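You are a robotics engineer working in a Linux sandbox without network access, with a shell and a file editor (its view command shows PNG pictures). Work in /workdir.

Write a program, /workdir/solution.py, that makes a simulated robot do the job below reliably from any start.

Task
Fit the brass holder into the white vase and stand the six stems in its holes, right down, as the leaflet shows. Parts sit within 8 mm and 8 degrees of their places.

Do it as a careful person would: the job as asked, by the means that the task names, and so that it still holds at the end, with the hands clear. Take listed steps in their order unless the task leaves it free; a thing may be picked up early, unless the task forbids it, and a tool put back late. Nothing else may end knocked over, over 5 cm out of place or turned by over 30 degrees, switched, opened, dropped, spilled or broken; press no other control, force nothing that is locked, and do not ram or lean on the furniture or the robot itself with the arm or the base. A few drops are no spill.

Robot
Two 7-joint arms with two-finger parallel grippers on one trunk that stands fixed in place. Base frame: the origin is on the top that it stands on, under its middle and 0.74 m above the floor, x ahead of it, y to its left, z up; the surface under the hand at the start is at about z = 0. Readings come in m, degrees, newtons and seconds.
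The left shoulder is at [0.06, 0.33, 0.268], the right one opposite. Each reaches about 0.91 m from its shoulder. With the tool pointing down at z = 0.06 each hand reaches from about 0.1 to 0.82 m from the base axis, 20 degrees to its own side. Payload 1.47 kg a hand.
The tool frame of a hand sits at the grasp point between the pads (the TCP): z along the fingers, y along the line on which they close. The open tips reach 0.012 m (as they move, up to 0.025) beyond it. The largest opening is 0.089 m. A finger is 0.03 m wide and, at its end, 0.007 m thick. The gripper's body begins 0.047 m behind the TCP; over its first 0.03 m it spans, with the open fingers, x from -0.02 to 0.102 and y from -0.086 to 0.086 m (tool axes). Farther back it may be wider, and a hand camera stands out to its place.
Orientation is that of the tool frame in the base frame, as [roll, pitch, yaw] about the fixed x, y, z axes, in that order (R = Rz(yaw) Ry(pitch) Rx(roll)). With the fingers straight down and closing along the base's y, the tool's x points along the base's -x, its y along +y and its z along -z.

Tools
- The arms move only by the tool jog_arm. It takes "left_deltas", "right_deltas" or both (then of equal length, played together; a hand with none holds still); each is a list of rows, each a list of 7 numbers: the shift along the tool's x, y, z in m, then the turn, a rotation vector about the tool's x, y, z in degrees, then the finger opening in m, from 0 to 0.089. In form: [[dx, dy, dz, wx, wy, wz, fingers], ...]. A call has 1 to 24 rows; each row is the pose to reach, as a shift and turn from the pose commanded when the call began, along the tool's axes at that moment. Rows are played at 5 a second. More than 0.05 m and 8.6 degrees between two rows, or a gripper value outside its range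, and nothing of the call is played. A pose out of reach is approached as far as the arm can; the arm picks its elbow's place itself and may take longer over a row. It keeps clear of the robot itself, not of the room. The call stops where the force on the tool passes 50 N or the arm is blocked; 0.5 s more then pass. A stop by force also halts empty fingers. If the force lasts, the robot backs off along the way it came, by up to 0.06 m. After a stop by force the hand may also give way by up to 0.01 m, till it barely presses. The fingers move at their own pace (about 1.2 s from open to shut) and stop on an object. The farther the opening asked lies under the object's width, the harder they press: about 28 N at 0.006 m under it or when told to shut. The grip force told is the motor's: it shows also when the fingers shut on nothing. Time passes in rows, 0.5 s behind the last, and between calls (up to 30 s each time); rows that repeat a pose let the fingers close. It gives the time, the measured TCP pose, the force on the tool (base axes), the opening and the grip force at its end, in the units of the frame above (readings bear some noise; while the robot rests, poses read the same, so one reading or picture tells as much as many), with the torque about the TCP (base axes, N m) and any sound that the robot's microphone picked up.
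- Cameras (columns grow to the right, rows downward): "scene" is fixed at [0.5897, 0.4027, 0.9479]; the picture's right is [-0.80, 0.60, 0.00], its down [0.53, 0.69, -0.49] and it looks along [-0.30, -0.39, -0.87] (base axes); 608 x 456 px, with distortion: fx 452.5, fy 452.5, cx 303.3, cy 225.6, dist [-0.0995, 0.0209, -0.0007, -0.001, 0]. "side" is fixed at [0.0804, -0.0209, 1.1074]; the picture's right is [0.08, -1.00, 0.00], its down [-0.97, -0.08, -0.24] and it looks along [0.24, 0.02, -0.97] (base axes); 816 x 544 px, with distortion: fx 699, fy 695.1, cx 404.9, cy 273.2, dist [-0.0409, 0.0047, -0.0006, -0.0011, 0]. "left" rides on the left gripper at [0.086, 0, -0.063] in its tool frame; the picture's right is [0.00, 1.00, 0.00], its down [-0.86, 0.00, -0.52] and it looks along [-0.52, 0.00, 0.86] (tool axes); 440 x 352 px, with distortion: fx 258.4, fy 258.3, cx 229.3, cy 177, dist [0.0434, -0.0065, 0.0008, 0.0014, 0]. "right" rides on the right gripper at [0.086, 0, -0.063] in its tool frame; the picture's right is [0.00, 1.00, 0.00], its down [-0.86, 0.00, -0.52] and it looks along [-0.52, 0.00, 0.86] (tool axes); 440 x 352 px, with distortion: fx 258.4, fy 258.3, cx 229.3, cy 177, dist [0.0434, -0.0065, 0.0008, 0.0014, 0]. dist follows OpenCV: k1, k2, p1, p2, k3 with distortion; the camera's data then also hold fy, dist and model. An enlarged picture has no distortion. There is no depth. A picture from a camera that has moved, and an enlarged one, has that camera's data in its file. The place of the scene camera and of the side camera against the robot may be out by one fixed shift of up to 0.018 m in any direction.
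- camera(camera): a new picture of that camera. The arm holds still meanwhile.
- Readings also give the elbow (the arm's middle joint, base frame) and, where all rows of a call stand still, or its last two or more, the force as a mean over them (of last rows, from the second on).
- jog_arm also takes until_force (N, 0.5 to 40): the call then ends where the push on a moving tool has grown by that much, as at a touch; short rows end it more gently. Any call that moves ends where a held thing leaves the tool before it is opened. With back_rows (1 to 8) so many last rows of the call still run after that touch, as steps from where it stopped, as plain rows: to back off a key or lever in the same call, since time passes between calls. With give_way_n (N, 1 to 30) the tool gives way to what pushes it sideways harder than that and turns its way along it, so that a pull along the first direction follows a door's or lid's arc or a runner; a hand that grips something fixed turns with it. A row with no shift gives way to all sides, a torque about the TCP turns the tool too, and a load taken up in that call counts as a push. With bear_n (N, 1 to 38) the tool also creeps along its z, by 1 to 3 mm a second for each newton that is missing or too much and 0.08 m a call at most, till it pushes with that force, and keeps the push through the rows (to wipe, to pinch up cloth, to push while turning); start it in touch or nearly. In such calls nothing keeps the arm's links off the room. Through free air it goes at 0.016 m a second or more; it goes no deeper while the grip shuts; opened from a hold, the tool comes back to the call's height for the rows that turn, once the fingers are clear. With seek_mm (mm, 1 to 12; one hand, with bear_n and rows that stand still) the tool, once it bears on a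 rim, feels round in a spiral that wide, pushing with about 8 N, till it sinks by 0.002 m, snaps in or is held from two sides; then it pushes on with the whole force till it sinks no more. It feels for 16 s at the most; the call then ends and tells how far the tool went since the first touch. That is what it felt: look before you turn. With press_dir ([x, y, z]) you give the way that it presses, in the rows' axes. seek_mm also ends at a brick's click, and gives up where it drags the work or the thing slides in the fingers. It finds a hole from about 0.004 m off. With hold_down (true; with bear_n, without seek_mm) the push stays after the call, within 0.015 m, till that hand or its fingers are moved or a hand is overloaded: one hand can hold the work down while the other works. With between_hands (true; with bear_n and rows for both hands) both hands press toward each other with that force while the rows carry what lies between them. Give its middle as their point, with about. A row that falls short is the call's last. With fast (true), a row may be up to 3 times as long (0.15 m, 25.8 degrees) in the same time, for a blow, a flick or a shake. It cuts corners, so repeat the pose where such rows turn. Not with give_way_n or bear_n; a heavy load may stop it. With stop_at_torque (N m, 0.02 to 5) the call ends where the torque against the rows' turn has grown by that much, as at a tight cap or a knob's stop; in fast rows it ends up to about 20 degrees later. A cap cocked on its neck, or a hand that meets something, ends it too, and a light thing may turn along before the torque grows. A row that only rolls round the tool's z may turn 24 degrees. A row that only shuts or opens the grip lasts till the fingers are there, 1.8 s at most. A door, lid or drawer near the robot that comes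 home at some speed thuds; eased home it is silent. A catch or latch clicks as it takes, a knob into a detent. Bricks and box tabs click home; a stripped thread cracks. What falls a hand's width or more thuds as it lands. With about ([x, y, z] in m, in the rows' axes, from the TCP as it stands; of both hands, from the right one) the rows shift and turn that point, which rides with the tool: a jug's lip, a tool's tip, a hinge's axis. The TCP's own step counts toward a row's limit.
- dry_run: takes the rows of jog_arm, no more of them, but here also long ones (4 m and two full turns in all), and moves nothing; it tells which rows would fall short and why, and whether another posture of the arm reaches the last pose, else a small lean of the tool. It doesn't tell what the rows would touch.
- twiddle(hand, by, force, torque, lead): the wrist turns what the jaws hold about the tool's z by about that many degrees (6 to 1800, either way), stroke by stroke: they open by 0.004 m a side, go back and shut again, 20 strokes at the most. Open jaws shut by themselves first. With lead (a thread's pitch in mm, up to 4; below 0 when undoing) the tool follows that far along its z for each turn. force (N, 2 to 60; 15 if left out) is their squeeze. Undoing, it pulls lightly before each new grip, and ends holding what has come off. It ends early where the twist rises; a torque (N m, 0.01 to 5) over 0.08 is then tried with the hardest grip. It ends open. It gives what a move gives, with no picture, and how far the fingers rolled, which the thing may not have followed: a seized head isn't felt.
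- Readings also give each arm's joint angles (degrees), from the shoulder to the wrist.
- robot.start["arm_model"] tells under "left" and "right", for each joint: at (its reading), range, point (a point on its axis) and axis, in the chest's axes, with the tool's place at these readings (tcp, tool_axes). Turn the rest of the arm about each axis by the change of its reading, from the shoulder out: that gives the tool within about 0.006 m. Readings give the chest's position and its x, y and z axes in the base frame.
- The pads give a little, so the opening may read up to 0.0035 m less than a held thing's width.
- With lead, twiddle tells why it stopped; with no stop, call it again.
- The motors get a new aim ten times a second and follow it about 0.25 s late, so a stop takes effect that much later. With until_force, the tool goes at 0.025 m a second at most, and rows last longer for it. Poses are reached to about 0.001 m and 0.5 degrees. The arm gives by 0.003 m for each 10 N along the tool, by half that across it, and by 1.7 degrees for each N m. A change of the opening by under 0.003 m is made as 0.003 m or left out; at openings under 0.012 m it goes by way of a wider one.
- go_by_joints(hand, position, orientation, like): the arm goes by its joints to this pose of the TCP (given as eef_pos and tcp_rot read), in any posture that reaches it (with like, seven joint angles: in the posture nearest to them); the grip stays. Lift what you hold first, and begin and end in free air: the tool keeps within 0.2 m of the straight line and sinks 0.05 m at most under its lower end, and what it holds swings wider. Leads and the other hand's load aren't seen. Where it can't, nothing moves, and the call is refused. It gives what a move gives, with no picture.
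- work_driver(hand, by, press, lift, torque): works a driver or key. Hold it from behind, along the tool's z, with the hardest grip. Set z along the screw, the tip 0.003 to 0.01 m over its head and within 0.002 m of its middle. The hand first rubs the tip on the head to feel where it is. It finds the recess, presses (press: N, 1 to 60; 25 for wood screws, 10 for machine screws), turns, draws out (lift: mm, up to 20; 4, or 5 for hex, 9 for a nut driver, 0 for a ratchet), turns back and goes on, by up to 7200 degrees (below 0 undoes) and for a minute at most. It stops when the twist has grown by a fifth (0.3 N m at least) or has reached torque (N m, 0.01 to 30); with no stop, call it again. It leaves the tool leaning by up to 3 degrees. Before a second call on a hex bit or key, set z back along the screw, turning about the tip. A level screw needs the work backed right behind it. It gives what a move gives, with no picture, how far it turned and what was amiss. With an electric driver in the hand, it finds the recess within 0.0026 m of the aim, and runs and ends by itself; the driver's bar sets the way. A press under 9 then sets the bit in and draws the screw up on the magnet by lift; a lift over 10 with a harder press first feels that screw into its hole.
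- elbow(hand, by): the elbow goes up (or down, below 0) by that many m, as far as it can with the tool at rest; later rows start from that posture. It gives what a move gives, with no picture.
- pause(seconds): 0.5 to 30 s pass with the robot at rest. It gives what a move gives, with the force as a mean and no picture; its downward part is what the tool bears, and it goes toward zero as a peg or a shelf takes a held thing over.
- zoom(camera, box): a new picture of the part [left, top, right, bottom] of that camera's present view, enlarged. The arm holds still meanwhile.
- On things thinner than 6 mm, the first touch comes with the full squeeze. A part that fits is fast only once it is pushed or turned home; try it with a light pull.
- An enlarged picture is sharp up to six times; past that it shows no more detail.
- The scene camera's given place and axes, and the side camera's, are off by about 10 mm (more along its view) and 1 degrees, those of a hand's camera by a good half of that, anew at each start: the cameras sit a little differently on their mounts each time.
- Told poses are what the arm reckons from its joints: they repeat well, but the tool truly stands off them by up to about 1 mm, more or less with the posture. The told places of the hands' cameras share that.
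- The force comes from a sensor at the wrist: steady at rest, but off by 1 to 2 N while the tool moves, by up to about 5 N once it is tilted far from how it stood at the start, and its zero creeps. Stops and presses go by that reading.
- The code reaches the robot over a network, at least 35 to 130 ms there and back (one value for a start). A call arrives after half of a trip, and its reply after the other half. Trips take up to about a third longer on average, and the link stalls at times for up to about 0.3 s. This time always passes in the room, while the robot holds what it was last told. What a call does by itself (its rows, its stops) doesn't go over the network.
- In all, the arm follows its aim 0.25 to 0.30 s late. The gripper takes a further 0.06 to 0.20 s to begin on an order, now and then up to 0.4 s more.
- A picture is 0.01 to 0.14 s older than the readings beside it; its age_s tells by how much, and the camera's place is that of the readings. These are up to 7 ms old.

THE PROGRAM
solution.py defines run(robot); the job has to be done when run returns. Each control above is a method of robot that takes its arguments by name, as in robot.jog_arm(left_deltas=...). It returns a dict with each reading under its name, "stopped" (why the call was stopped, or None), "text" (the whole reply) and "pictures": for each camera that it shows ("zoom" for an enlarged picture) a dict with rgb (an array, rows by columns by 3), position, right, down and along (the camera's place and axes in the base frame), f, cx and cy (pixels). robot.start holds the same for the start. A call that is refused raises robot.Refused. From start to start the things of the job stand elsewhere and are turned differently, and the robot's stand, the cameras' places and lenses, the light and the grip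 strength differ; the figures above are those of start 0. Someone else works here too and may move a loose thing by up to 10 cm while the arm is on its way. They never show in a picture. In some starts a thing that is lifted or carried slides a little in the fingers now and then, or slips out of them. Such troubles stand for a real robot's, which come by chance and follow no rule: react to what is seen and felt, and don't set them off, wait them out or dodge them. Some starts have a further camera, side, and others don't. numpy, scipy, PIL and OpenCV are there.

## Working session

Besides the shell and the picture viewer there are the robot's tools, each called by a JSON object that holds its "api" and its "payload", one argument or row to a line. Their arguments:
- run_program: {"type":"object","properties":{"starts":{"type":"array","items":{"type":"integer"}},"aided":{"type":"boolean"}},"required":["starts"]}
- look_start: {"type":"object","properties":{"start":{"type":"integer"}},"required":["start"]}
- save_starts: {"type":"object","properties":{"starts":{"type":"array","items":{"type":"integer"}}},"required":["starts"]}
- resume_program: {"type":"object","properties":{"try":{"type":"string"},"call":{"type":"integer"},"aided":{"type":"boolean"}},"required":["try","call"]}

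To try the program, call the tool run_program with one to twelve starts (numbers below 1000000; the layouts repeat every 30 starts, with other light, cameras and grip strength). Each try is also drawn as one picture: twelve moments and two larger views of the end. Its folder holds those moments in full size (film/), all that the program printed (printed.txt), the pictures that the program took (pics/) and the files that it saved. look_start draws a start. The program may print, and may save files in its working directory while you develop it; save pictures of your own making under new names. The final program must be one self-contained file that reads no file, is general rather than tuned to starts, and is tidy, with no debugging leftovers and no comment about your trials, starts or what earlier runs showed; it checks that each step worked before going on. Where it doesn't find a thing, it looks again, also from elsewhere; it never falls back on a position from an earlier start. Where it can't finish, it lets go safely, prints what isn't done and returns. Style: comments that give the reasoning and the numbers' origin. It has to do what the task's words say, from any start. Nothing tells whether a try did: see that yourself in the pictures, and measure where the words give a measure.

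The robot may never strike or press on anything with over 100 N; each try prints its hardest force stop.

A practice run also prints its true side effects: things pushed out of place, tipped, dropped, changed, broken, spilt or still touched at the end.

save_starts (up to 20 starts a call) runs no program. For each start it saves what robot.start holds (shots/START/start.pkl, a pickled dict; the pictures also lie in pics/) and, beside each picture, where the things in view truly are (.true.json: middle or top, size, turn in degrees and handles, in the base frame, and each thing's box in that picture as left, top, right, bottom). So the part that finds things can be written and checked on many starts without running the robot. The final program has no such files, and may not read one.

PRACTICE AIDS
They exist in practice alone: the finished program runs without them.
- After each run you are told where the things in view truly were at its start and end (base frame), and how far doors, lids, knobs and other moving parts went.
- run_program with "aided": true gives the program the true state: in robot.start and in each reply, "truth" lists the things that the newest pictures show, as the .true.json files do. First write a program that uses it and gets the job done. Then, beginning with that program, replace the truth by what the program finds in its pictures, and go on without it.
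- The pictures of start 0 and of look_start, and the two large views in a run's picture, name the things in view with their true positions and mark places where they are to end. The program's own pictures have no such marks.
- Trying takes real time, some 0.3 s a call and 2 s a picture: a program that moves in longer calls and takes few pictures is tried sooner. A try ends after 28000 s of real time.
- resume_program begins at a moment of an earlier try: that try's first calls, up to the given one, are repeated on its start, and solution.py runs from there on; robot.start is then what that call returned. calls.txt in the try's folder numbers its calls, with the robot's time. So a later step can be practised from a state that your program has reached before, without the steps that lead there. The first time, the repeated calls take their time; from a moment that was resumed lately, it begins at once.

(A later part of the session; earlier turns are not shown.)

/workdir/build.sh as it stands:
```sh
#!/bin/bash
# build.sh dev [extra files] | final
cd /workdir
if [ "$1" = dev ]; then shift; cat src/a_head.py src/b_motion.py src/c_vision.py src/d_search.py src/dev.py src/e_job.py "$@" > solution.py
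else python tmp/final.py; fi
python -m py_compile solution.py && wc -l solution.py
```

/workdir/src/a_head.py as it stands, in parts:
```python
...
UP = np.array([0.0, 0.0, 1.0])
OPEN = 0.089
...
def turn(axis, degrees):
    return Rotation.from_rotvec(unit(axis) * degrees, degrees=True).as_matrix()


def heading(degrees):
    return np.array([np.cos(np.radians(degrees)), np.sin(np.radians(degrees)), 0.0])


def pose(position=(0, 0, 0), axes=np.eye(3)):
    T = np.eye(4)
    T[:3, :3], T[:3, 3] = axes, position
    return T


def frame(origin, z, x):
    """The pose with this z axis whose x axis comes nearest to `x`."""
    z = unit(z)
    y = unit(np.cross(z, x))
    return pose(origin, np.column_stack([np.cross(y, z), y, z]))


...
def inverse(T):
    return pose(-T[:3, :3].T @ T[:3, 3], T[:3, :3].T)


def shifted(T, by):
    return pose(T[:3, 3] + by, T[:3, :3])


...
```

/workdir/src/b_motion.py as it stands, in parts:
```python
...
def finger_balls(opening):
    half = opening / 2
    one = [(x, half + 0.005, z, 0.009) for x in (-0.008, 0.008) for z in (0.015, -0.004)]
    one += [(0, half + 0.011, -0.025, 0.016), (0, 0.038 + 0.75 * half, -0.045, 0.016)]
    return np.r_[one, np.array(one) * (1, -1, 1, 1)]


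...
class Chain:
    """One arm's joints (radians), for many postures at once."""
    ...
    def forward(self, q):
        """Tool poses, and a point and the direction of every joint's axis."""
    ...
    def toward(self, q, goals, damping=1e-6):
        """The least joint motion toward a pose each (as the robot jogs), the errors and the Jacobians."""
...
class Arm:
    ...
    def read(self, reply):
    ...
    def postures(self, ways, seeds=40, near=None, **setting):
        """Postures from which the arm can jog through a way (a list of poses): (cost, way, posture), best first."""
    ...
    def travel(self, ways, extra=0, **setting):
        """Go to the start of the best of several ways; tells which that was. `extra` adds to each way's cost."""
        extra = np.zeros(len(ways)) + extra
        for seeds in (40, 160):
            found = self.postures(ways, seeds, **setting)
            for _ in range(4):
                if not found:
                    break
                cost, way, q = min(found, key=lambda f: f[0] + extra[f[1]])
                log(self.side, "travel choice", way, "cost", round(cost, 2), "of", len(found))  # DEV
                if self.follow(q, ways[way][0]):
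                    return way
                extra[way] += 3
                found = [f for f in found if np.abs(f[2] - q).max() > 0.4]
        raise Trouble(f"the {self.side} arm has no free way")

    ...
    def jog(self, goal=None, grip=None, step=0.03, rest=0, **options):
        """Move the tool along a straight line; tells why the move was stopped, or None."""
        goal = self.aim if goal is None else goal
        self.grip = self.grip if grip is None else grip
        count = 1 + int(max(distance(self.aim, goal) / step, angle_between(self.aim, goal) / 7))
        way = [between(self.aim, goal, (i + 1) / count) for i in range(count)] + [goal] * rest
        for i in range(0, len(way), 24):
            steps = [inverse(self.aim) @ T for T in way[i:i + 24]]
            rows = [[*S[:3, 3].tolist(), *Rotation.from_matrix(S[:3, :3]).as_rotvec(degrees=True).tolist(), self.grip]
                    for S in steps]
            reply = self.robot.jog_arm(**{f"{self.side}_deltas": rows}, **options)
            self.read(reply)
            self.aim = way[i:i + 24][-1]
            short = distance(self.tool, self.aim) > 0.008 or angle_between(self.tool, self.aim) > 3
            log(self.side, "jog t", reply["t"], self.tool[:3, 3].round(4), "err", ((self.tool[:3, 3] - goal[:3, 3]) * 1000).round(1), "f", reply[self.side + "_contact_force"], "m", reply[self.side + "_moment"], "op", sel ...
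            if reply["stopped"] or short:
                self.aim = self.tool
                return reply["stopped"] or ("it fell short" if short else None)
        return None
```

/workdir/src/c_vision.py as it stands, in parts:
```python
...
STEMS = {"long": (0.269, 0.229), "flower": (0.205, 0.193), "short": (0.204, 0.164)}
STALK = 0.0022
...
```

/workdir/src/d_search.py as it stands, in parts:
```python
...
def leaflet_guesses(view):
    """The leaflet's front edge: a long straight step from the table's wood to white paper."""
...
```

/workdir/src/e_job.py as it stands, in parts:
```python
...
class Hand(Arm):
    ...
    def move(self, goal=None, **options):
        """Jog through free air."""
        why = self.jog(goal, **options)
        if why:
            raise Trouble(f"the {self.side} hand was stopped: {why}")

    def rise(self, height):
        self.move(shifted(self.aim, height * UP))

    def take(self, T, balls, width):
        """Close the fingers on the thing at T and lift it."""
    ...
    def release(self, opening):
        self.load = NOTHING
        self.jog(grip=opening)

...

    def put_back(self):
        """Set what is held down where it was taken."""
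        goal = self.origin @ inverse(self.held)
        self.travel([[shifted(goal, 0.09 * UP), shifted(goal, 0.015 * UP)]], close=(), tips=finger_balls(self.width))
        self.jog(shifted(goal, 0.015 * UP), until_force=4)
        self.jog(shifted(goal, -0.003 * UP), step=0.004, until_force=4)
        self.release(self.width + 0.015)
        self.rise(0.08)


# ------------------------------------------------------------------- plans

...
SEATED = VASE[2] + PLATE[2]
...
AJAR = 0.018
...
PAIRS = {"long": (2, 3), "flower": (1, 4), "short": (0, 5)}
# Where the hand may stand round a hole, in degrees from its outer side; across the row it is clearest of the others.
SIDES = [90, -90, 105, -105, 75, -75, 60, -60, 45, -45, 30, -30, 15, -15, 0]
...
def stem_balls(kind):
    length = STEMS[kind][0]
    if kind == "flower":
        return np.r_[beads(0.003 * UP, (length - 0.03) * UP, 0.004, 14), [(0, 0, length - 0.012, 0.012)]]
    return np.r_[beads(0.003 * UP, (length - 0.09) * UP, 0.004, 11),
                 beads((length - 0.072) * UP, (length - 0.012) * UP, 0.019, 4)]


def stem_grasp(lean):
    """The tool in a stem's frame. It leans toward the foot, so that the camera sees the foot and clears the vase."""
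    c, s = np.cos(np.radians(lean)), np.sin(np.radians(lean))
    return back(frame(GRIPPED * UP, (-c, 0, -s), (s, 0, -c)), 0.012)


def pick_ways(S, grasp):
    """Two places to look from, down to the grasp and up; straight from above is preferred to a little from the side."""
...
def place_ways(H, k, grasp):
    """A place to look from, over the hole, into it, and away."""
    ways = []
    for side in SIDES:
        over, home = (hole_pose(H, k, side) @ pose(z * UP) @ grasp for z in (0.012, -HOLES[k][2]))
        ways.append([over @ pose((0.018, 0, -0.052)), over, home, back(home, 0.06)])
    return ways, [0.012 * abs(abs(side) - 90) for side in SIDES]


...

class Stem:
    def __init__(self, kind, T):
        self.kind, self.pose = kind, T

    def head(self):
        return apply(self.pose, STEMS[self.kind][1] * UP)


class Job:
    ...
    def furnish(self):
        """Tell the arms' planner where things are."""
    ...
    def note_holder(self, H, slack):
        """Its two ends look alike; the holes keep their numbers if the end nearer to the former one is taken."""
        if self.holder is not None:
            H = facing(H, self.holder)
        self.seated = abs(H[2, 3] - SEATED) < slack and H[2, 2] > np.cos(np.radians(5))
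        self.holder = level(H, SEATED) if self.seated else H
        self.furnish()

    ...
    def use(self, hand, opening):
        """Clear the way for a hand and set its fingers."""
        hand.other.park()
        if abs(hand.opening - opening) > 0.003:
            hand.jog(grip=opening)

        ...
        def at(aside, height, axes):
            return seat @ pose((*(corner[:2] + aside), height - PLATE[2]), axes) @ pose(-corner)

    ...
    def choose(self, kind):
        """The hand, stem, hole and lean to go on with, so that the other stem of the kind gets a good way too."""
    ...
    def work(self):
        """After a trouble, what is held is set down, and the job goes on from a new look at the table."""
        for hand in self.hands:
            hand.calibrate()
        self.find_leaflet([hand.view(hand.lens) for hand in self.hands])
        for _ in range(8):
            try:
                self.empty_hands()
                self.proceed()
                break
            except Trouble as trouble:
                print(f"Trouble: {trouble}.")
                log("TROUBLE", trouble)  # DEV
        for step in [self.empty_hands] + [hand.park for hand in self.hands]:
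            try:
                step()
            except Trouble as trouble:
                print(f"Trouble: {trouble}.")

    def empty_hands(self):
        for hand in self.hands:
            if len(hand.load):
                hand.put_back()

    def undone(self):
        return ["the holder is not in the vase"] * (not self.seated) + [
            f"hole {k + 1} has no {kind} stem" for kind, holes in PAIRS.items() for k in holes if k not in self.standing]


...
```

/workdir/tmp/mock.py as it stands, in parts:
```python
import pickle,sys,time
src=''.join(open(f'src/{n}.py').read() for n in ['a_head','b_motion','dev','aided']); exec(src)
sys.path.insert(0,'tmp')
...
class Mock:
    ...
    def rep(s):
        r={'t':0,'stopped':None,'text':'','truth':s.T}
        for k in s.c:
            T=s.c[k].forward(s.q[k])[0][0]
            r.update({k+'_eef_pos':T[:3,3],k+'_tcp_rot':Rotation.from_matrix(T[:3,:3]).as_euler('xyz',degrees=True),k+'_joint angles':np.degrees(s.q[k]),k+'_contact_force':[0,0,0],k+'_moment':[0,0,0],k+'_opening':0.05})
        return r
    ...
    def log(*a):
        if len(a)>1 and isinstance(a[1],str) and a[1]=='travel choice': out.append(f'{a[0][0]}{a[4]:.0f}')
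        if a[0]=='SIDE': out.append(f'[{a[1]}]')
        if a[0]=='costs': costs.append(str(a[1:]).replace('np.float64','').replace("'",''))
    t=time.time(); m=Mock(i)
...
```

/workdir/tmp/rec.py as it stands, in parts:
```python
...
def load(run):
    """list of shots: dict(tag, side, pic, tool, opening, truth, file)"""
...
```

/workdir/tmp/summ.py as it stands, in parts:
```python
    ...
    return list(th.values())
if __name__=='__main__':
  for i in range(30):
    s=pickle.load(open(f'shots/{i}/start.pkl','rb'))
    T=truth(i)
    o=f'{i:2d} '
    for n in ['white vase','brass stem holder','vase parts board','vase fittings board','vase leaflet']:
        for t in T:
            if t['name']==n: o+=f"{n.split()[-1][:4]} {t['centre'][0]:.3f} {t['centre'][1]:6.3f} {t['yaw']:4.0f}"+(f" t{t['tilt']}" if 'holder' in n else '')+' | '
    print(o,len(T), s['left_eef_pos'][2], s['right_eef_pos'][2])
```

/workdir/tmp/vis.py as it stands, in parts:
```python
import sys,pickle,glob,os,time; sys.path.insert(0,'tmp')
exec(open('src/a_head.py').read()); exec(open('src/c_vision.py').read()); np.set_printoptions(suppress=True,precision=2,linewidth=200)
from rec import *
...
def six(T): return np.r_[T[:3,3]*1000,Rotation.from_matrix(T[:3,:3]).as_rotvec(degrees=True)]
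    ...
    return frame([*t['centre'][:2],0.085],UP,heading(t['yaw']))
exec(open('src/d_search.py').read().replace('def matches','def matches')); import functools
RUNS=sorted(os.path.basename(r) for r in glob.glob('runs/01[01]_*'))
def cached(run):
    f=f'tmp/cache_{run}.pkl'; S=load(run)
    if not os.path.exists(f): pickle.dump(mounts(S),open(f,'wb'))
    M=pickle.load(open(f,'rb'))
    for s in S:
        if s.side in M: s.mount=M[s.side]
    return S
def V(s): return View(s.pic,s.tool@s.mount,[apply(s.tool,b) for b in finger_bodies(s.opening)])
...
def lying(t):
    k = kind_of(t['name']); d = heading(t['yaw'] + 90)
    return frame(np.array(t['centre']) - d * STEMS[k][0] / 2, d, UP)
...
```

```bash
cd /workdir && cat tmp/summ.py | head -30; cat > tmp/plan.py <<'E'
import pickle,sys,time
src=''.join(open(f'src/{n}.py').read() for n in ['a_head','b_motion','c_vision','d_search','dev','e_job']); exec(src)
sys.path.insert(0,'tmp')
from summ import truth as TR
def kind_of(n): return 'long' if 'long' in n else 'short' if 'short' in n else 'flower' if 'flower' in n else None
class Mock:
    class Refused(Exception): pass
    def __init__(s,i):
        s.start=pickle.load(open(f'shots/{i}/start.pkl','rb')); s.T=TR(i)
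        s.c={k:Chain(s.start,k) for k in ['left','right']}; s.q={k:s.c[k].at.copy() for k in s.c}; s.n=0; s.tag=None; s.op={'left':OPEN,'right':OPEN}
    def rep(s):
        r={'t':0,'stopped':None,'text':''}
        for k in s.c:
            T=s.c[k].forward(s.q[k])[0][0]
            r.update({k+'_eef_pos':T[:3,3],k+'_tcp_rot':Rotation.from_matrix(T[:3,:3]).as_euler('xyz',degrees=True),k+'_joint angles':np.degrees(s.q[k]),k+'_contact_force':[0,0,0],k+'_moment':[0,0,0],k+'_opening':s.op[k]})
        return r
    def go_by_joints(s,hand,position,orientation,like): s.q[hand]=np.radians(like); s.n+=1; return s.rep()
    def jog_arm(s,left_deltas=None,right_deltas=None,**kw):
        k='left' if left_deltas else 'right'; T=s.c[k].forward(s.q[k])[0][0]
        for r in left_deltas or right_deltas:
            g=T@pose(r[:3],Rotation.from_rotvec(r[3:6],degrees=True).as_matrix())
            for _ in range(4): s.q[k]=s.q[k]+s.c[k].toward(s.q[k],g)[0][0]
        s.op[k]=max(r[6],2*STALK)
        return s.rep()
def sim(i,seed):
    m=Mock(i); job=Job(m); out=[]
    for h in job.hands: h.rng=np.random.default_rng(seed)
    rng=np.random.default_rng(seed)
    t={x['name']:x for x in m.T}; v=t['white vase']; lf=t['vase leaflet']
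    job.room.leaflet=pose((*lf['centre'][:2],0),turn(UP,lf['yaw']+90))@pose((-LF,0,0))
    for x in m.T:
        k=kind_of(x['name'])
        if k:
            d=heading(x['yaw']+90); job.lying.append(Stem(k,frame(np.array(x['centre'])-d*STEMS[k][0]/2,d,UP)))
    job.note_holder(frame((*(v['centre'][:2]+rng.normal(0,0.002,2)),SEATED),UP,heading(v['yaw'])),0.01)
    for kind in PAIRS:
        while any(s.kind==kind for s in job.lying):
            hand,stem,k,lean=job.choose(kind); grasp=stem_grasp(lean)
            job.use(hand,AJAR)
            ways,extra=pick_ways(stem.pose,grasp); way=ways[hand.travel(ways,extra,close=(stem,))]
            for w in way[1:4]: hand.move(w)
            hand.take(stem.pose,stem_balls(kind),2*STALK); job.lying.remove(stem); job.furnish(); hand.rise(0.09)
            ways,extra=place_ways(job.holder,k,inverse(hand.held))
            try: j=hand.travel(ways,extra,close=('vase',))
            except Trouble as e: return out+[f'{hand.side[0]}{k}/{lean} FAIL']
            for w in ways[j][1:3]: hand.move(w)
            hand.release(AJAR); job.standing[k]=kind; job.furnish(); hand.move(ways[j][3])
            out.append(f'{hand.side[0]}{k}/{lean}[{SIDES[j]}]{COST[-1]:.0f}')
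    return out
COST=[]
def log(*a):
    if len(a)>1 and isinstance(a[1],str) and a[1]=='travel choice': COST.append(a[4])
LF=0.077
if __name__=='__main__':
  for i in map(int,sys.argv[2:]):
    for seed in range(int(sys.argv[1])):
        t=time.time()
        try: o=sim(i,seed)
        except Trouble as e: o=[str(e)]
        print(i,seed,round(time.time()-t),' '.join(o),flush=True)
E
grep -h -i leaflet tmp/t2[0-7].py | head -3; export OMP_NUM_THREADS=1 OPENBLAS_NUM_THREADS=1; python - <<'E'
exec(open('tmp/vis.py').read())
S=cached('019_start131')
f=[(sc,T) for s in S if s.tag=='survey' for T,sc in leaflet_guesses(V(s)) if sc>0.5]
print(six(max(f,key=lambda f:f[0])[1]))
E
```

```text
import json,pickle,glob
def truth(i):
    th={}
    for c in ['side','scene','left','right']:
        try: j=json.load(open(f'shots/{i}/pics/000_{c}.true.json'))
        except: continue
        for t in j['things']:
            th[(t['name'],tuple(t['centre']))]=t
    return list(th.values())
if __name__=='__main__':
  for i in range(30):
    s=pickle.load(open(f'shots/{i}/start.pkl','rb'))
    T=truth(i)
    o=f'{i:2d} '
    for n in ['white vase','brass stem holder','vase parts board','vase fittings board','vase leaflet']:
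        for t in T:
            if t['name']==n: o+=f"{n.split()[-1][:4]} {t['centre'][0]:.3f} {t['centre'][1]:6.3f} {t['yaw']:4.0f}"+(f" t{t['tilt']}" if 'holder' in n else '')+' | '
    print(o,len(T), s['left_eef_pos'][2], s['right_eef_pos'][2])
[ 542. -144.    2.    0.    0.   -1.]
```

```bash
cd /workdir && export OMP_NUM_THREADS=1 OPENBLAS_NUM_THREADS=1; sed -i 's/^LF=0.077/LF=0.098/' tmp/plan.py; (python tmp/plan.py 4 11 > tmp/p1.txt 2>&1 &  python tmp/plan.py 1 12 17 22 2 5 > tmp/p2.txt 2>&1; wait); cat tmp/p1.txt tmp/p2.txt
```

```text
11 0 10 r3/40[105]2 l2/40[45]4 l1/40[90]4 l4/40[90]6 l0/40[75]4 r5/30[105]8
11 1 10 r3/40[105]2 l2/40[75]4 l1/40[60]4 l4/40[90]6 l0/40[60]4 r5/40[105]10
11 2 9 r3/40[105]2 l2/40[60]4 l1/40[90]4 l4/40[90]7 l0/40[90]4 r5/30[105]9
11 3 12 r3/40[-105]2 l2/40[60]4 l1/40[90]5 l4/40[-75]6 l0/40[75]5 r5/40[105]11
12 0 7 r2/40[-60]1 l3/40[-105]4 l4/40[-90]4 l1/40[90]6 l5/40[-105]4 r0/40[-90]4
17 0 7 l3/40[90]2 r2/40[-75]5 l4/40[75]4 l1/40[-105]4 l5/40[90]4 r0/40[-105]6
22 0 8 r2/40[105]2 l3/40[45]4 l4/40[-90]5 r1/40[90]3 r0/40[105]5 l5/40[-90]4
2 0 8 l2/40[105]2 r3/40[-90]4 r4/40[-90]4 l1/40[90]5 l5/40[-90]5 r0/30[-105]4
5 0 7 r3/40[-90]2 l2/40[75]5 l1/40[90]4 l4/40[-105]4 l0/40[90]4 r5/30[-105]6
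```

```bash
cd /workdir && export OMP_NUM_THREADS=1 OPENBLAS_NUM_THREADS=1; (python tmp/plan.py 3 $(seq 0 14) > tmp/p1.txt 2>&1 &  python tmp/plan.py 3 $(seq 15 29) > tmp/p2.txt 2>&1; wait); cat tmp/p1.txt tmp/p2.txt | wc -l; cat tmp/p1.txt tmp/p2.txt | grep -E "FAIL|free|reach|stopped|Error|\[-?(0|15|30)\]|\](8|9|[0-9][0-9])"
```

```text
90
0 0 7 r3/40[90]2 l2/40[-75]4 l1/40[-90]4 l4/40[15]4 l5/40[60]4 r0/40[90]4
0 2 8 l2/40[-75]2 r3/40[90]4 l1/40[-90]6 l4/40[0]4 l5/40[45]4 r0/40[90]5
1 0 7 r2/40[-90]2 l3/40[60]4 l4/40[75]4 l1/40[-15]5 l5/40[105]6 r0/40[-90]5
3 2 7 l2/40[45]2 r3/40[-30]4 l1/40[-90]4 r4/40[-45]4 r5/40[-90]4 l0/40[-90]5
4 0 6 l3/40[-90]2 r2/40[60]5 l4/40[-90]4 l1/40[90]8 l5/40[-75]4 r0/40[-75]3
11 0 10 r3/40[105]2 l2/40[45]4 l1/40[90]4 l4/40[90]6 l0/40[75]4 r5/30[105]8
11 1 10 r3/40[105]2 l2/40[75]4 l1/40[60]4 l4/40[90]6 l0/40[60]4 r5/40[105]10
11 2 10 r3/40[105]2 l2/40[60]4 l1/40[90]4 l4/40[90]7 l0/40[90]4 r5/30[105]9
18 0 7 l3/40[-90]1 r2/40[90]4 r4/40[90]4 l1/40[-45]4 l0/40[30]4 r5/40[75]4
18 1 7 l3/40[-90]1 r2/40[-90]5 r4/40[90]4 l1/40[-45]4 l0/40[30]4 r5/40[75]4
18 2 7 l3/40[-90]2 r2/40[-90]5 r4/40[90]4 l1/40[-45]4 l0/40[15]4 r5/40[75]3
27 1 8 r2/40[30]2 l3/40[90]5 l1/40[-75]4 r4/40[-60]4 r5/40[-90]4 l0/40[-90]5
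```

```bash
cd /workdir && for r in $(grep -l "slipped out" runs/01[4-9]_*/log.txt); do echo $r; grep -B3 -A0 "TROUBLE what" $r | cut -c1-150; grep -A30 "TROUBLE what" $r | grep SURVEY | cut -c1-70 | head -1;  grep SURVEY $r | head -1 | cut -c1-70; done
```

```text
runs/015_start102/log.txt
right jog t 33.4 [ 0.3159 -0.4768  0.0974] err [-0.2  0.1 -0.5] f [-0.1, -0.3, 0.3] m [0.05, -0.02, 0.0] op 0.068 None
right jog t 35.6 [ 0.316  -0.477   0.0574] err [ 0.3 -0.2 -0.5] f [0.0, 0.0, 0.0] m [0.0, -0.01, 0.0] op 0.068 None
right jog t 37.6 [ 0.316  -0.477   0.0577] err [ 0.3 -0.2 -0.2] f [-0.2, -0.1, 0.3] m [0.02, -0.01, 0.01] op 0.052 None
TROUBLE what the right hand held has slipped out
SURVEY [ 307.6 -477.3   57.8   -1.2    0.9  106.8] [430.9 -52.3  85.  
SURVEY [ 315.2 -476.4   57.7   -0.6    1.2  106.1] [430.5 -52.5  85.  
runs/015_start110/log.txt
right jog t 35.6 [ 0.3967 -0.499   0.0981] err [-0.8  0.1  0.4] f [0.5, 0.5, -0.2] m [-0.08, 0.08, 0.0] op 0.0679 None
right jog t 37.9 [ 0.3972 -0.498   0.0573] err [-0.4  0.6 -0.4] f [0.1, 0.1, 0.0] m [0.0, 0.01, 0.0] op 0.0679 None
right jog t 40.0 [ 0.3976 -0.4984  0.0577] err [ 0.   0.2 -0. ] f [-0.1, 0.3, -0.1] m [-0.05, -0.02, 0.01] op 0.052 None
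TROUBLE what the right hand held has slipped out
SURVEY [ 391.2 -488.1   57.9    0.8    2.2   17.8] [ 392.7 -163.8   85
SURVEY [ 394.7 -497.7   58.3   -0.3    2.2   17.9] [ 392.1 -163.8   85
runs/017_start112/log.txt
DROP 2
left jog t 109.5 [0.2832 0.3197 0.1236] err [-0.1 -0.1  0.1] f [0.1, 1.2, 0.1] m [-0.15, 0.02, 0.12] op 0.0046 None
left jog t 111.0 [0.283  0.3197 0.1234] err [-0.3 -0.1 -0.1] f [-0.2, 1.3, 0.0] m [-0.16, -0.01, 0.12] op 0.0201 None
TROUBLE what the left hand held has slipped out
--
DROP 3
left jog t 215.8 [0.2704 0.3446 0.1226] err [-0.5 -0.3  0. ] f [-0.3, 0.4, -0.4] m [-0.05, 0.02, 0.01] op 0.0046 None
left jog t 217.1 [0.2704 0.3448 0.1224] err [-0.5 -0.1 -0.2] f [-0.1, 0.4, -0.3] m [-0.05, 0.03, 0.02] op 0.0201 None
TROUBLE what the left hand held has slipped out
SURVEY [ 325.4 -124.5   94.3    2.     2.6  130.7] None [('flower', ar
SURVEY [ 300.1 -508.2   58.7   -1.6    2.7  123.8] [ 325.7 -125.5   85
runs/017_start113/log.txt
DROP 1
right jog t 73.6 [ 0.3164 -0.3372  0.109 ] err [-0.4 -0.5 -0.1] f [-0.3, -1.8, 0.0] m [0.2, -0.06, -0.17] op 0.0043 None
right jog t 74.8 [ 0.3165 -0.3368  0.1088] err [-0.3 -0.1 -0.3] f [-0.7, -1.9, -0.1] m [0.21, -0.08, -0.17] op 0.02 None
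TROUBLE what the right hand held has slipped out
--
DROP 3
left jog t 170.9 [0.2864 0.2102 0.111 ] err [-0.  -0.2  0.2] f [0.6, -0.1, -0.7] m [0.01, 0.16, -0.01] op 0.0043 None
left jog t 172.5 [0.2864 0.2101 0.111 ] err [-0.  -0.3  0.2] f [0.8, -0.2, -0.3] m [0.03, 0.13, -0.02] op 0.02 None
TROUBLE what the left hand held has slipped out
SURVEY [ 401.2 -144.3   95.4    0.1    1.8  171.5] None [('flower', ar
SURVEY [ 326.8 -560.    57.1   -0.8   -3.2   20.3] [ 399.3 -143.5   85
runs/017_start115/log.txt
DROP 3
left jog t 141.6 [0.2465 0.3798 0.1317] err [-0.2 -0.3  0.7] f [0.7, -0.1, 0.3] m [0.04, 0.06, 0.0] op 0.0043 None
left jog t 142.9 [0.2467 0.3799 0.1314] err [-0.  -0.2  0.4] f [0.8, 0.1, 0.3] m [0.01, 0.07, 0.02] op 0.02 None
TROUBLE what the left hand held has slipped out
--
DROP 6
left jog t 261.0 [0.2697 0.2347 0.129 ] err [-0.2 -0.2  0.1] f [1.0, 0.2, 0.2] m [0.0, 0.08, 0.05] op 0.0043 None
left jog t 262.3 [0.2697 0.2346 0.129 ] err [-0.2 -0.3  0.1] f [0.7, 0.3, 0.2] m [0.0, 0.06, 0.06] op 0.02 None
TROUBLE what the left hand held has slipped out
SURVEY [303.6 -95.1  97.5   0.5   0.6 124.4] None [('short', array([17
SURVEY [ 277.8 -480.9   54.5   -1.3    0.6    4.1] [305.2 -96.8  85.  
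runs/018_start123/log.txt
right jog t 35.9 [ 0.3463 -0.4702  0.0578] err [-0.  -0.5  0. ] f [-0.3, -0.3, 0.3] m [0.04, -0.03, 0.01] op 0.0619 None
LAST 0.98 [-0.4  0.2  0.  -0.5  0.1  0.1]
right jog t 38.0 [ 0.3465 -0.4701  0.058 ] err [ 0.2 -0.4  0.2] f [0.0, -0.5, 0.4] m [0.08, 0.03, 0.01] op 0.0522 None
TROUBLE what the right hand held has slipped out
SURVEY [ 345.8 -467.1   56.5   -0.1   -1.4  151.5] [374.1 -73.8  85.  
SURVEY [ 344.7 -468.8   56.6    0.1   -1.3  151.3] [374.5 -73.5  85.  
runs/019_start133/log.txt
right jog t 36.1 [ 0.3091 -0.5435  0.0572] err [-0.2  0.  -0.4] f [0.0, 0.1, -0.1] m [-0.01, -0.01, 0.0] op 0.0621 None
LAST 0.95 [-0.4  0.2  0.4 -0.3  0.  -0.1]
right jog t 38.0 [ 0.3091 -0.5437  0.0574] err [-0.2 -0.2 -0.2] f [0.0, -0.1, 0.4] m [0.03, -0.02, 0.0] op 0.052 None
TROUBLE what the right hand held has slipped out
SURVEY [ 306.7 -539.9   57.7   -1.5    1.3  167.5] [ 367.7 -181.7   85
SURVEY [ 307.  -541.9   58.6    1.3    2.1  167.5] [ 367.6 -181.7   85
runs/019_start137/log.txt
right jog t 35.4 [ 0.3372 -0.5075  0.0576] err [-0.7  0.  -0.1] f [-0.4, 0.3, 0.1] m [-0.05, -0.06, 0.0] op 0.0621 None
LAST 0.99 [-0.8  0.   0.1 -0.2 -0.1 -0.1]
right jog t 37.2 [ 0.3377 -0.5076  0.0579] err [-0.2 -0.1  0.2] f [0.2, 0.9, -0.2] m [-0.13, 0.02, 0.01] op 0.052 None
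TROUBLE what the right hand held has slipped out
SURVEY [ 337.9 -506.5   55.7   -0.2    1.1   27.2] [346.9 -81.8  85.  
SURVEY [ 335.8 -507.6   55.8    1.5    1.8   28.1] [347.3 -81.5  85.  
```

```bash
cd /workdir && grep -h REFUSED runs/019_*/log.txt | cut -c1-330 | head -5; python - <<'E'
p='src/b_motion.py'
s=open(p).read()
old='''        for seeds in (40, 160):
            found = self.postures(ways, seeds, **setting)
'''
new='''        # Most ways cost 2 to 6; a dearer one is taken only after a wider search.
        for seeds, bearable in ((40, 7), (240, np.inf)):
            found = [f for f in self.postures(ways, seeds, **setting) if f[0] + extra[f[1]] < bearable]
'''
assert old in s
open(p,'w').write(s.replace(old,new))

p='src/e_job.py'
s=open(p).read()
old=s[s.index('    def put_back(self):'):s.index('# ------------------------------------------------------------------- plans')]
new='''    def set_down(self, most=0.5):
        """Lower what is held till it touches, and let go of it."""
        if len(self.load):
            self.jog(shifted(self.aim, -min(most, self.aim[2, 3]) * UP), step=0.004, until_force=4)
            self.release(self.width + 0.015)
            self.rise(0.08)

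    def put_back(self):
        """Set what is held down where it was taken."""
        if len(self.load):
            over = shifted(self.origin @ inverse(self.held), 0.015 * UP)
            self.travel([[shifted(over, 0.075 * UP), over]], close=(), tips=finger_balls(self.width))
            self.jog(over, until_force=4)
            self.set_down(0.018)


'''
s=s.replace(old,new)
old=s[s.index('        for _ in range(8):\n            try:\n                self.empty_hands()'):s.index('    def undone(self):')]
new='''        for _ in range(8):
            if all(succeeds(step) for step in (self.left.put_back, self.right.put_back, self.proceed)):
                break
        for hand in sorted(self.hands, key=lambda hand: -len(hand.load)):
            for step in (hand.put_back, hand.set_down, hand.park):
                succeeds(step)

'''
s=s.replace(old,new)
s=s.replace('''class Stem:
    def __init__''','''def succeeds(step):
    try:
        step()
    except Trouble as trouble:
        print(f"Trouble: {trouble}.")
        log("TROUBLE", trouble)  # DEV
        return False
    return True


class Stem:
    def __init__''')
old="    return ways, [0.012 * abs(abs(side) - 90) for side in SIDES]"
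new="    return ways, [(0.016 * (abs(side) - 90)) ** 2 for side in SIDES]"
assert old in s
s=s.replace(old,new)
s=s.replace("# Where the hand may stand round a hole, in degrees from its outer side; across the row it is clearest of the others.",
"# Where the hand may stand round a hole, in degrees from its outer side. Across the row it is clearest\n# of the other stems, and its camera sees most of the plate.")
open(p,'w').write(s)
E
cat > src/hook_vase.py <<'E'


# practice only: believe the vase (or a stem) to be elsewhere, to try the recovery
_state = dict(done=False)
def _mode(job): return int(round(abs(job.robot.start["left_eef_pos"][0]) * 1e4)) % 3
_take_holder, _lower = Job.take_holder, Job.lower_holder
def _shift(job):
    rng = np.random.default_rng(int(abs(job.robot.start["left_eef_pos"][1]) * 1e4))
    return heading(rng.uniform(0, 360)) * rng.uniform(0.02, 0.09)
def take_holder(self):
    hand = _take_holder(self)
    if not _state["done"] and _mode(self) == 0:
        _state["done"] = True; self.vase = shifted(self.vase, _shift(self)); self.furnish(); log("TROUBLE hook early", _shift(self).round(3))
    return hand
def lower_holder(self, hand):
    if not _state["done"]:
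        _state["done"] = True; self.vase = shifted(self.vase, _shift(self)); self.furnish(); log("TROUBLE hook late", _shift(self).round(3))
        hand.move(shifted(hand.aim, _shift(self)))
    return _lower(self, hand)
Job.take_holder, Job.lower_holder = take_holder, lower_holder
E
./build.sh dev src/hook_vase.py
```

```text
right REFUSED [ 72.  41. -93. 133.  27.  95. 150.] [ 53.  10. -79. 123.   6. 101.  54.] it found no way there; nothing moved
right REFUSED [ 77.  38. -77. 122.   0.  95.  36.] [ 56.  -1. -67. 101. -10. 103. -25.] it found no way there; nothing moved
right REFUSED [ 57.  30. -84. 129.  15.  88. 150.] [ 27.  26. -61. 112.  55. 108.  68.] it found no way there; nothing moved
left REFUSED [ -82.   40.   94.  137.  -17.   86. -136.] [-23.  -2.  23. 103.  19.  77. -99.] it found no way there; nothing moved
left REFUSED [ -91.   36.   97.  138.  -21.   91. -149.] [-107.  -14.  100.  105.   38.  109.  -37.] it found no way there; nothing moved
1434 solution.py
```

{"api": "run_program", "payload": {
  "starts": [139,140,141,142,143,161]
}}

```text
start 139: the program ran to its end; ended at 339 s after 240 calls; force stops 0; side effects: none; picture: runs/020_start139/film.png
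truly, at the start (base frame, m): white vase middle [0.318, -0.196, 0.043], turned 167.0 degrees; brass stem holder middle [0.356, -0.606, 0.031], turned 134.0 degrees; yellow drumstick flower middle [0.27, 0.221, 0.036], turned -82.0 degrees; long eucalyptus sprig middle [0.311, 0.161, 0.036], turned -82.0 degrees; short eucalyptus sprig middle [0.289, 0.077, 0.036], turned -82.0 degrees; yellow drumstick flower middle [0.299, 0.013, 0.036], turned -82.0 degrees; long eucalyptus sprig middle [0.363, -0.357, 0.036], turned -99.0 degrees; short eucalyptus sprig middle [0.317, -0.436, 0.036], turned -99.0 degrees; vase parts board middle [0.316, 0.126, 0.02], turned -82.0 degrees; vase fittings board middle [0.347, -0.456, 0.02], turned -99.0 degrees; vase leaflet middle [0.65, -0.16, 0.133], turned -89.0 degrees
truly, at the end (base frame, m): white vase middle [0.318, -0.197, 0.043], turned 167.0 degrees; brass stem holder middle [0.318, -0.197, 0.076], turned 167.0 degrees; yellow drumstick flower middle [0.378, -0.21, 0.156], turned 131.0 degrees; long eucalyptus sprig middle [0.346, -0.201, 0.193], turned 153.0 degrees; short eucalyptus sprig middle [0.225, -0.174, 0.147], turned 170.0 degrees; yellow drumstick flower middle [0.259, -0.182, 0.156], turned 166.0 degrees; long eucalyptus sprig middle [0.291, -0.19, 0.193], turned 169.0 degrees; short eucalyptus sprig middle [0.411, -0.219, 0.147], turned 8.0 degrees; vase fittings board middle [0.347, -0.456, 0.02], turned -99.0 degrees
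Trouble: the vase is not where it was.
The holder is in the vase and the six stems stand in it.

start 140: the program ran to its end; ended at 314 s after 225 calls; force stops 0; side effects: none; picture: runs/020_start140/film.png
truly, at the start (base frame, m): white vase middle [0.394, -0.162, 0.043], turned -45.0 degrees; brass stem holder middle [0.397, -0.499, 0.032], turned 18.0 degrees; yellow drumstick flower middle [0.276, 0.262, 0.036], turned -73.0 degrees; long eucalyptus sprig middle [0.326, 0.209, 0.036], turned -73.0 degrees; short eucalyptus sprig middle [0.318, 0.123, 0.036], turned -73.0 degrees; yellow drumstick flower middle [0.337, 0.061, 0.036], turned -73.0 degrees; long eucalyptus sprig middle [0.325, -0.313, 0.036], turned -87.0 degrees; short eucalyptus sprig middle [0.296, -0.4, 0.036], turned -87.0 degrees; vase leaflet middle [0.64, -0.109, 0.133], turned -88.0 degrees; vase parts board middle [0.336, 0.176, 0.02], turned -73.0 degrees; vase fittings board middle [0.33, -0.413, 0.02], turned -87.0 degrees
truly, at the end (base frame, m): white vase middle [0.395, -0.162, 0.043], turned -45.0 degrees; brass stem holder middle [0.395, -0.161, 0.076], turned -45.0 degrees; yellow drumstick flower middle [0.351, -0.119, 0.156], turned 122.0 degrees; long eucalyptus sprig middle [0.377, -0.141, 0.193], turned 147.0 degrees; short eucalyptus sprig middle [0.327, -0.094, 0.147], turned 127.0 degrees; yellow drumstick flower middle [0.439, -0.204, 0.156], turned 26.0 degrees; long eucalyptus sprig middle [0.412, -0.184, 0.193], turned -12.0 degrees; short eucalyptus sprig middle [0.463, -0.229, 0.147], turned -47.0 degrees; vase fittings board middle [0.33, -0.413, 0.02], turned -87.0 degrees
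Trouble: the vase is not where it was.
The holder is in the vase and the six stems stand in it.

start 141: the program ran to its end; ended at 358 s after 258 calls; force stops 0; side effects: none; picture: runs/020_start141/film.png
truly, at the start (base frame, m): white vase middle [0.393, -0.152, 0.043], turned 44.0 degrees; brass stem holder middle [0.297, -0.491, 0.032], turned 166.0 degrees; yellow drumstick flower middle [0.294, 0.277, 0.036], turned -88.0 degrees; long eucalyptus sprig middle [0.328, 0.214, 0.036], turned -88.0 degrees; short eucalyptus sprig middle [0.299, 0.132, 0.036], turned -88.0 degrees; yellow drumstick flower middle [0.302, 0.067, 0.036], turned -88.0 degrees; long eucalyptus sprig middle [0.342, -0.305, 0.036], turned -83.0 degrees; short eucalyptus sprig middle [0.32, -0.394, 0.036], turned -83.0 degrees; vase fittings board middle [0.354, -0.404, 0.02], turned -83.0 degrees; vase leaflet middle [0.642, -0.026, 0.133], turned -89.0 degrees; vase parts board middle [0.33, 0.179, 0.02], turned -88.0 degrees
truly, at the end (base frame, m): white vase middle [0.393, -0.152, 0.043], turned 44.0 degrees; brass stem holder middle [0.393, -0.152, 0.076], turned -136.0 degrees; yellow drumstick flower middle [0.35, -0.195, 0.156], turned -117.0 degrees; long eucalyptus sprig middle [0.372, -0.17, 0.193], turned -118.0 degrees; short eucalyptus sprig middle [0.324, -0.219, 0.147], turned 46.0 degrees; yellow drumstick flower middle [0.437, -0.11, 0.156], turned -134.0 degrees; long eucalyptus sprig middle [0.414, -0.134, 0.193], turned 32.0 degrees; short eucalyptus sprig middle [0.463, -0.086, 0.147], turned 10.0 degrees; vase fittings board middle [0.354, -0.405, 0.02], turned -83.0 degrees
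Trouble: the vase is not where it was.
Trouble: the holder is not between the fingers.
The holder is in the vase and the six stems stand in it.

start 142: the program ran to its end; ended at 604 s after 372 calls; force stops 0; side effects: none; picture: runs/020_start142/film.png
truly, at the start (base frame, m): white vase middle [0.329, -0.124, 0.043], turned 131.0 degrees; brass stem holder middle [0.301, -0.51, 0.032], turned 124.0 degrees; yellow drumstick flower middle [0.306, 0.353, 0.036], turned -103.0 degrees; long eucalyptus sprig middle [0.322, 0.283, 0.036], turned -103.0 degrees; short eucalyptus sprig middle [0.273, 0.212, 0.036], turned -103.0 degrees; yellow drumstick flower middle [0.258, 0.149, 0.036], turned -103.0 degrees; long eucalyptus sprig middle [0.345, -0.304, 0.036], turned -101.0 degrees; short eucalyptus sprig middle [0.297, -0.381, 0.036], turned -101.0 degrees; vase parts board middle [0.315, 0.248, 0.02], turned -103.0 degrees; vase leaflet middle [0.638, -0.107, 0.133], turned -91.0 degrees; vase fittings board middle [0.326, -0.402, 0.02], turned -101.0 degrees
truly, at the end (base frame, m): white vase middle [0.327, -0.124, 0.043], turned 131.0 degrees; brass stem holder middle [0.327, -0.124, 0.076], turned 131.0 degrees; yellow drumstick flower middle [0.287, -0.078, 0.156], turned 134.0 degrees; long eucalyptus sprig middle [0.308, -0.104, 0.193], turned 134.0 degrees; short eucalyptus sprig middle [0.263, -0.052, 0.147], turned 144.0 degrees; yellow drumstick flower middle [0.368, -0.169, 0.156], turned 157.0 degrees; long eucalyptus sprig middle [0.402, -0.209, 0.175], turned -38.0 degrees; short eucalyptus sprig middle [0.297, -0.381, 0.036], turned -101.0 degrees; vase fittings board middle [0.326, -0.402, 0.02], turned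 -101.0 degrees
Trouble: the vase is not where it was.
Trouble: what the right hand held has slipped out.
Trouble: the last look shows that hole 3 has no long stem.
Trouble: no hand reaches the long stem.
Trouble: no hand reaches the long stem.
Trouble: no hand reaches the long stem.
Trouble: no hand reaches the long stem.
Trouble: no hand reaches the long stem.
Not done: hole 3 has no long stem.

start 143: the program ran to its end; ended at 337 s after 239 calls; force stops 0; side effects: none; picture: runs/020_start143/film.png
truly, at the start (base frame, m): white vase middle [0.401, -0.144, 0.043], turned -9.0 degrees; brass stem holder middle [0.328, -0.561, 0.032], turned 20.0 degrees; yellow drumstick flower middle [0.289, 0.282, 0.036], turned -85.0 degrees; long eucalyptus sprig middle [0.327, 0.22, 0.036], turned -85.0 degrees; short eucalyptus sprig middle [0.301, 0.137, 0.036], turned -85.0 degrees; yellow drumstick flower middle [0.306, 0.072, 0.036], turned -85.0 degrees; long eucalyptus sprig middle [0.356, -0.33, 0.036], turned -89.0 degrees; short eucalyptus sprig middle [0.326, -0.415, 0.036], turned -89.0 degrees; vase parts board middle [0.33, 0.185, 0.02], turned -85.0 degrees; vase leaflet middle [0.646, -0.057, 0.133], turned -92.0 degrees; vase fittings board middle [0.359, -0.43, 0.02], turned -89.0 degrees
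truly, at the end (base frame, m): white vase middle [0.4, -0.145, 0.043], turned -9.0 degrees; brass stem holder middle [0.4, -0.145, 0.076], turned 171.0 degrees; yellow drumstick flower middle [0.461, -0.154, 0.156], turned 159.0 degrees; long eucalyptus sprig middle [0.427, -0.149, 0.193], turned 174.0 degrees; short eucalyptus sprig middle [0.495, -0.161, 0.147], turned -4.0 degrees; yellow drumstick flower middle [0.34, -0.135, 0.156], turned 176.0 degrees; long eucalyptus sprig middle [0.373, -0.143, 0.193], turned -7.0 degrees; short eucalyptus sprig middle [0.305, -0.131, 0.147], turned 170.0 degrees; vase fittings board middle [0.359, -0.43, 0.02], turned -89.0 degrees
Trouble: the vase is not where it was.
The holder is in the vase and the six stems stand in it.

start 161: the program ran to its end; ended at 333 s after 241 calls; force stops 0; side effects: none; picture: runs/020_start161/film.png
truly, at the start (base frame, m): white vase middle [0.304, -0.024, 0.043], turned -165.0 degrees; brass stem holder middle [0.359, -0.524, 0.032], turned 74.0 degrees; yellow drumstick flower middle [0.294, 0.32, 0.036], turned -81.0 degrees; long eucalyptus sprig middle [0.336, 0.261, 0.036], turned -81.0 degrees; short eucalyptus sprig middle [0.317, 0.177, 0.036], turned -81.0 degrees; yellow drumstick flower middle [0.327, 0.113, 0.036], turned -81.0 degrees; long eucalyptus sprig middle [0.328, -0.286, 0.036], turned -87.0 degrees; short eucalyptus sprig middle [0.301, -0.373, 0.036], turned -87.0 degrees; vase parts board middle [0.342, 0.227, 0.02], turned -81.0 degrees; vase leaflet middle [0.64, -0.051, 0.133], turned -92.0 degrees; vase fittings board middle [0.334, -0.386, 0.02], turned -87.0 degrees
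truly, at the end (base frame, m): white vase middle [0.304, -0.025, 0.043], turned -165.0 degrees; brass stem holder middle [0.304, -0.025, 0.076], turned -165.0 degrees; yellow drumstick flower middle [0.363, -0.009, 0.156], turned 179.0 degrees; long eucalyptus sprig middle [0.331, -0.017, 0.193], turned -178.0 degrees; short eucalyptus sprig middle [0.212, -0.051, 0.147], turned -179.0 degrees; yellow drumstick flower middle [0.246, -0.042, 0.156], turned 18.0 degrees; long eucalyptus sprig middle [0.278, -0.032, 0.193], turned -176.0 degrees; short eucalyptus sprig middle [0.397, 0.0, 0.147], turned 2.0 degrees; vase fittings board middle [0.334, -0.386, 0.02], turned -87.0 degrees
Trouble: the vase is not where it was.
The holder is in the vase and the six stems stand in it.
```

```bash
cd /workdir && grep -E "^(SIDE|PLAN|TROUBLE|SURVEY|STEM|DEPTH|INSPECT|STANDS|FOOT)" runs/020_start142/log.txt | sed 's/array//g; s/np.float64//g' | cut -c1-330 | head -64; grep -n -B6 "slipped out" runs/020_start142/log.txt | cut -c1-200
```

```text
SURVEY [ 299.2 -508.6   58.5   -2.6    0.8  123.9] [ 327.4 -125.1   85.     0.     0.   130.7] [('flower', ([157.8, 173. ,  36. ])), ('flower', ([204. , 375.8,  36. ])), ('long', ([190.9, 311.5,  36. ])), ('short', ([174.1, 234.5,  36. ])), ('long', ([ 214.4, -276.4,   36. ])), ('short', ([ 203.3, -361. ,   36. ]))]
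TROUBLE hook early [-0.025 -0.011  0.   ]
TROUBLE the vase is not where it was
SURVEY [ 299.5 -510.5   58.3   -1.6    1.9  123.9] [ 327.  -125.2   85.     0.     0.   130.7] [('flower', ([157.5, 171.3,  36. ])), ('flower', ([204. , 375.6,  36. ])), ('long', ([191.1, 312.5,  36. ])), ('short', ([174.3, 235.4,  36. ])), ('long', ([ 212.4, -276.4,   36. ])), ('short', ([ 203.4, -362.7,   36. ]))]
TROUBLE what the right hand held has slipped out
SURVEY [ 292.6 -514.9   55.4    0.2   -2.1  123.5] [ 326.9 -125.1   85.     0.     0.   130.7] [('flower', ([157.6, 172. ,  36. ])), ('flower', ([204. , 375.7,  36. ])), ('long', ([191.1, 312.5,  36. ])), ('short', ([174.3, 235.4,  36. ])), ('short', ([ 273.1, -290.3,   36. ]))]
SURVEY [ 292.6 -514.9   55.4    0.2   -2.1  123.5] [ 326.7 -125.    85.     0.     0.   130.7] [('flower', ([157.6, 172. ,  36. ])), ('flower', ([204. , 375.7,  36. ])), ('long', ([193.1, 312.5,  36. ])), ('short', ([174.3, 235.4,  36. ])), ('short', ([ 273.1, -290.3,   36. ]))]
SURVEY [ 292.6 -514.9   55.4    0.2   -2.1  123.5] [ 326.5 -124.5   85.     0.     0.   130.8] [('flower', ([157.6, 172. ,  36. ])), ('flower', ([204. , 375.7,  36. ])), ('long', ([193.1, 312.5,  36. ])), ('short', ([174.3, 235.4,  36. ])), ('short', ([ 273.1, -290.3,   36. ]))]
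INSPECT right 0.99 [-0.1  0.4 -1.   0.1  0.2  0. ] [ 326.9 -124.    98.    -0.1    0.3  130.8]
STANDS 2 0.0
STANDS 3 0.0
STANDS 1 0.0
STANDS 4 0.0
STANDS 0 0.01
STANDS 5 0.01
PLAN long [((9.8), 'left', 3, 40)]
STEM long [0.2] [ 0.3  0.3 -2.7  0.  -0.2  0. ] z 0.0363 pitch -0.23 [0.1904 0.3128 0.0363] [ 0.9745 -0.2242 -0.0041]
FOOT [0.0005 0.7961]
SIDE -90
FOOT [-0.0007  0.9218]
DEPTH 3 [ 0.2  0.1 -1.3]
STANDS 3 0.45
PLAN flower [((8.0), 'left', 4, 40), ((5.4), 'right', 1, 40)]
STEM flower [0.26] [ 0.9  0.3  1.9  0.8 -0.5  0. ] z 0.0369 pitch -0.5 [0.1594 0.1713 0.0369] [ 0.9745 -0.2241 -0.0088]
FOOT [-0.001   0.8846]
SIDE 105
FOOT [-0.0002  0.8914]
DEPTH 1 [-0.3 -0.1  1.2]
STANDS 1 0.28
PLAN flower [((8.6), 'left', 4, 40)]
STEM flower [0.26] [ 0.1 -0.7 -0.9 -0.4 -0.1  0. ] z 0.0361 pitch -0.15 [0.2033 0.3766 0.0361] [ 0.9746 -0.224  -0.0026]
FOOT [0.0023 0.8968]
SIDE -90
FOOT [0.     0.9237]
DEPTH 4 [-0.2 -0.   0.2]
STANDS 4 0.42
PLAN short [((8.6), 'left', 5, 40), ((9.2), 'right', 0, 40)]
STEM short [0.2] [-0.8  0.9 -1.7 -0.5 -0.   0. ] z 0.0352 pitch -0.0 [0.1724 0.2349 0.0352] [ 0.9745 -0.2245 -0.0001]
FOOT [-0.0002  0.8877]
SIDE -90
FOOT [-0.0005  0.943 ]
DEPTH 5 [-0.3  0.7 -0.6]
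STANDS 5 0.43
PLAN short [((9.2), 'right', 0, 40)]
STEM short [0.21] [  1.4  -0.5 -36.4   0.3  -0.6  -0. ] z 0.0374 pitch -0.56 [ 0.2375 -0.2825  0.0374] [ 0.9808 -0.1946 -0.0097]
STEM short [0.21] [ -0.9  -0.1 -25.   -0.    0.2   0. ] z 0.0367 pitch -0.33 [ 0.213  -0.2776  0.0367] [ 0.9807 -0.1954 -0.0057]
STEM short [0.21] [-1.1 -0.1  0.2  0.1  0.2  0. ] z 0.0356 pitch -0.15 [ 0.2132 -0.2775  0.0356] [ 0.981  -0.1939 -0.0026]
FOOT [-0.0007  0.9122]
SIDE -75
FOOT [0.0003 0.9376]
DEPTH 0 [-0.3 -0.4 -0.9]
STANDS 0 0.38
INSPECT right 0.94 [ 1.8  0.6 -0.5 -0.2 -0.2  0.1] [ 326.7 -122.8   98.5    0.1   -0.3  131.1]
STANDS 2 0.0
STANDS 3 0.34
STANDS 1 0.26
STANDS 4 0.28
STANDS 0 0.32
STANDS 5 0.3
TROUBLE the last look shows that hole 3 has no long stem
INSPECT right 0.95 [-0.6 -1.6 -0.8 -0.3  0.  -0.2] [ 327.3 -123.4   98.2   -0.2   -0.3  131.1]
STANDS 2 0.0
STANDS 3 0.32
STANDS 1 0.25
62-right jog t 86.0 [ 0.2985 -0.5064  0.1716] err [-0.2  0.2  0.4] f [0.0, 0.1, 0.2] m [0.0, 0.0, -0.01] op 0.0621 None
63-HFIT 0.9735099337748344 [-1.1 -2.5 -4.  -0.5 -1.8 -0.1]
64-right jog t 87.3 [ 0.3028 -0.5101  0.0973] err [ 0.3 -0.1 -0. ] f [-0.1, 0.0, 0.0] m [0.01, -0.01, 0.01] op 0.0621 None
65-right jog t 89.5 [ 0.3019 -0.5103  0.0574] err [-0.4 -0.2  0.1] f [-0.3, 0.1, 0.0] m [-0.01, -0.05, 0.01] op 0.0621 None
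66-LAST 0.99 [-0.9  0.7  0.   0.2  0.2 -0. ]
67-right jog t 91.6 [ 0.3017 -0.5104  0.0577] err [-0.6 -0.3  0.4] f [-0.1, 0.2, 0.6] m [-0.02, -0.01, -0.01] op 0.0519 None
68:TROUBLE what the right hand held has slipped out
```

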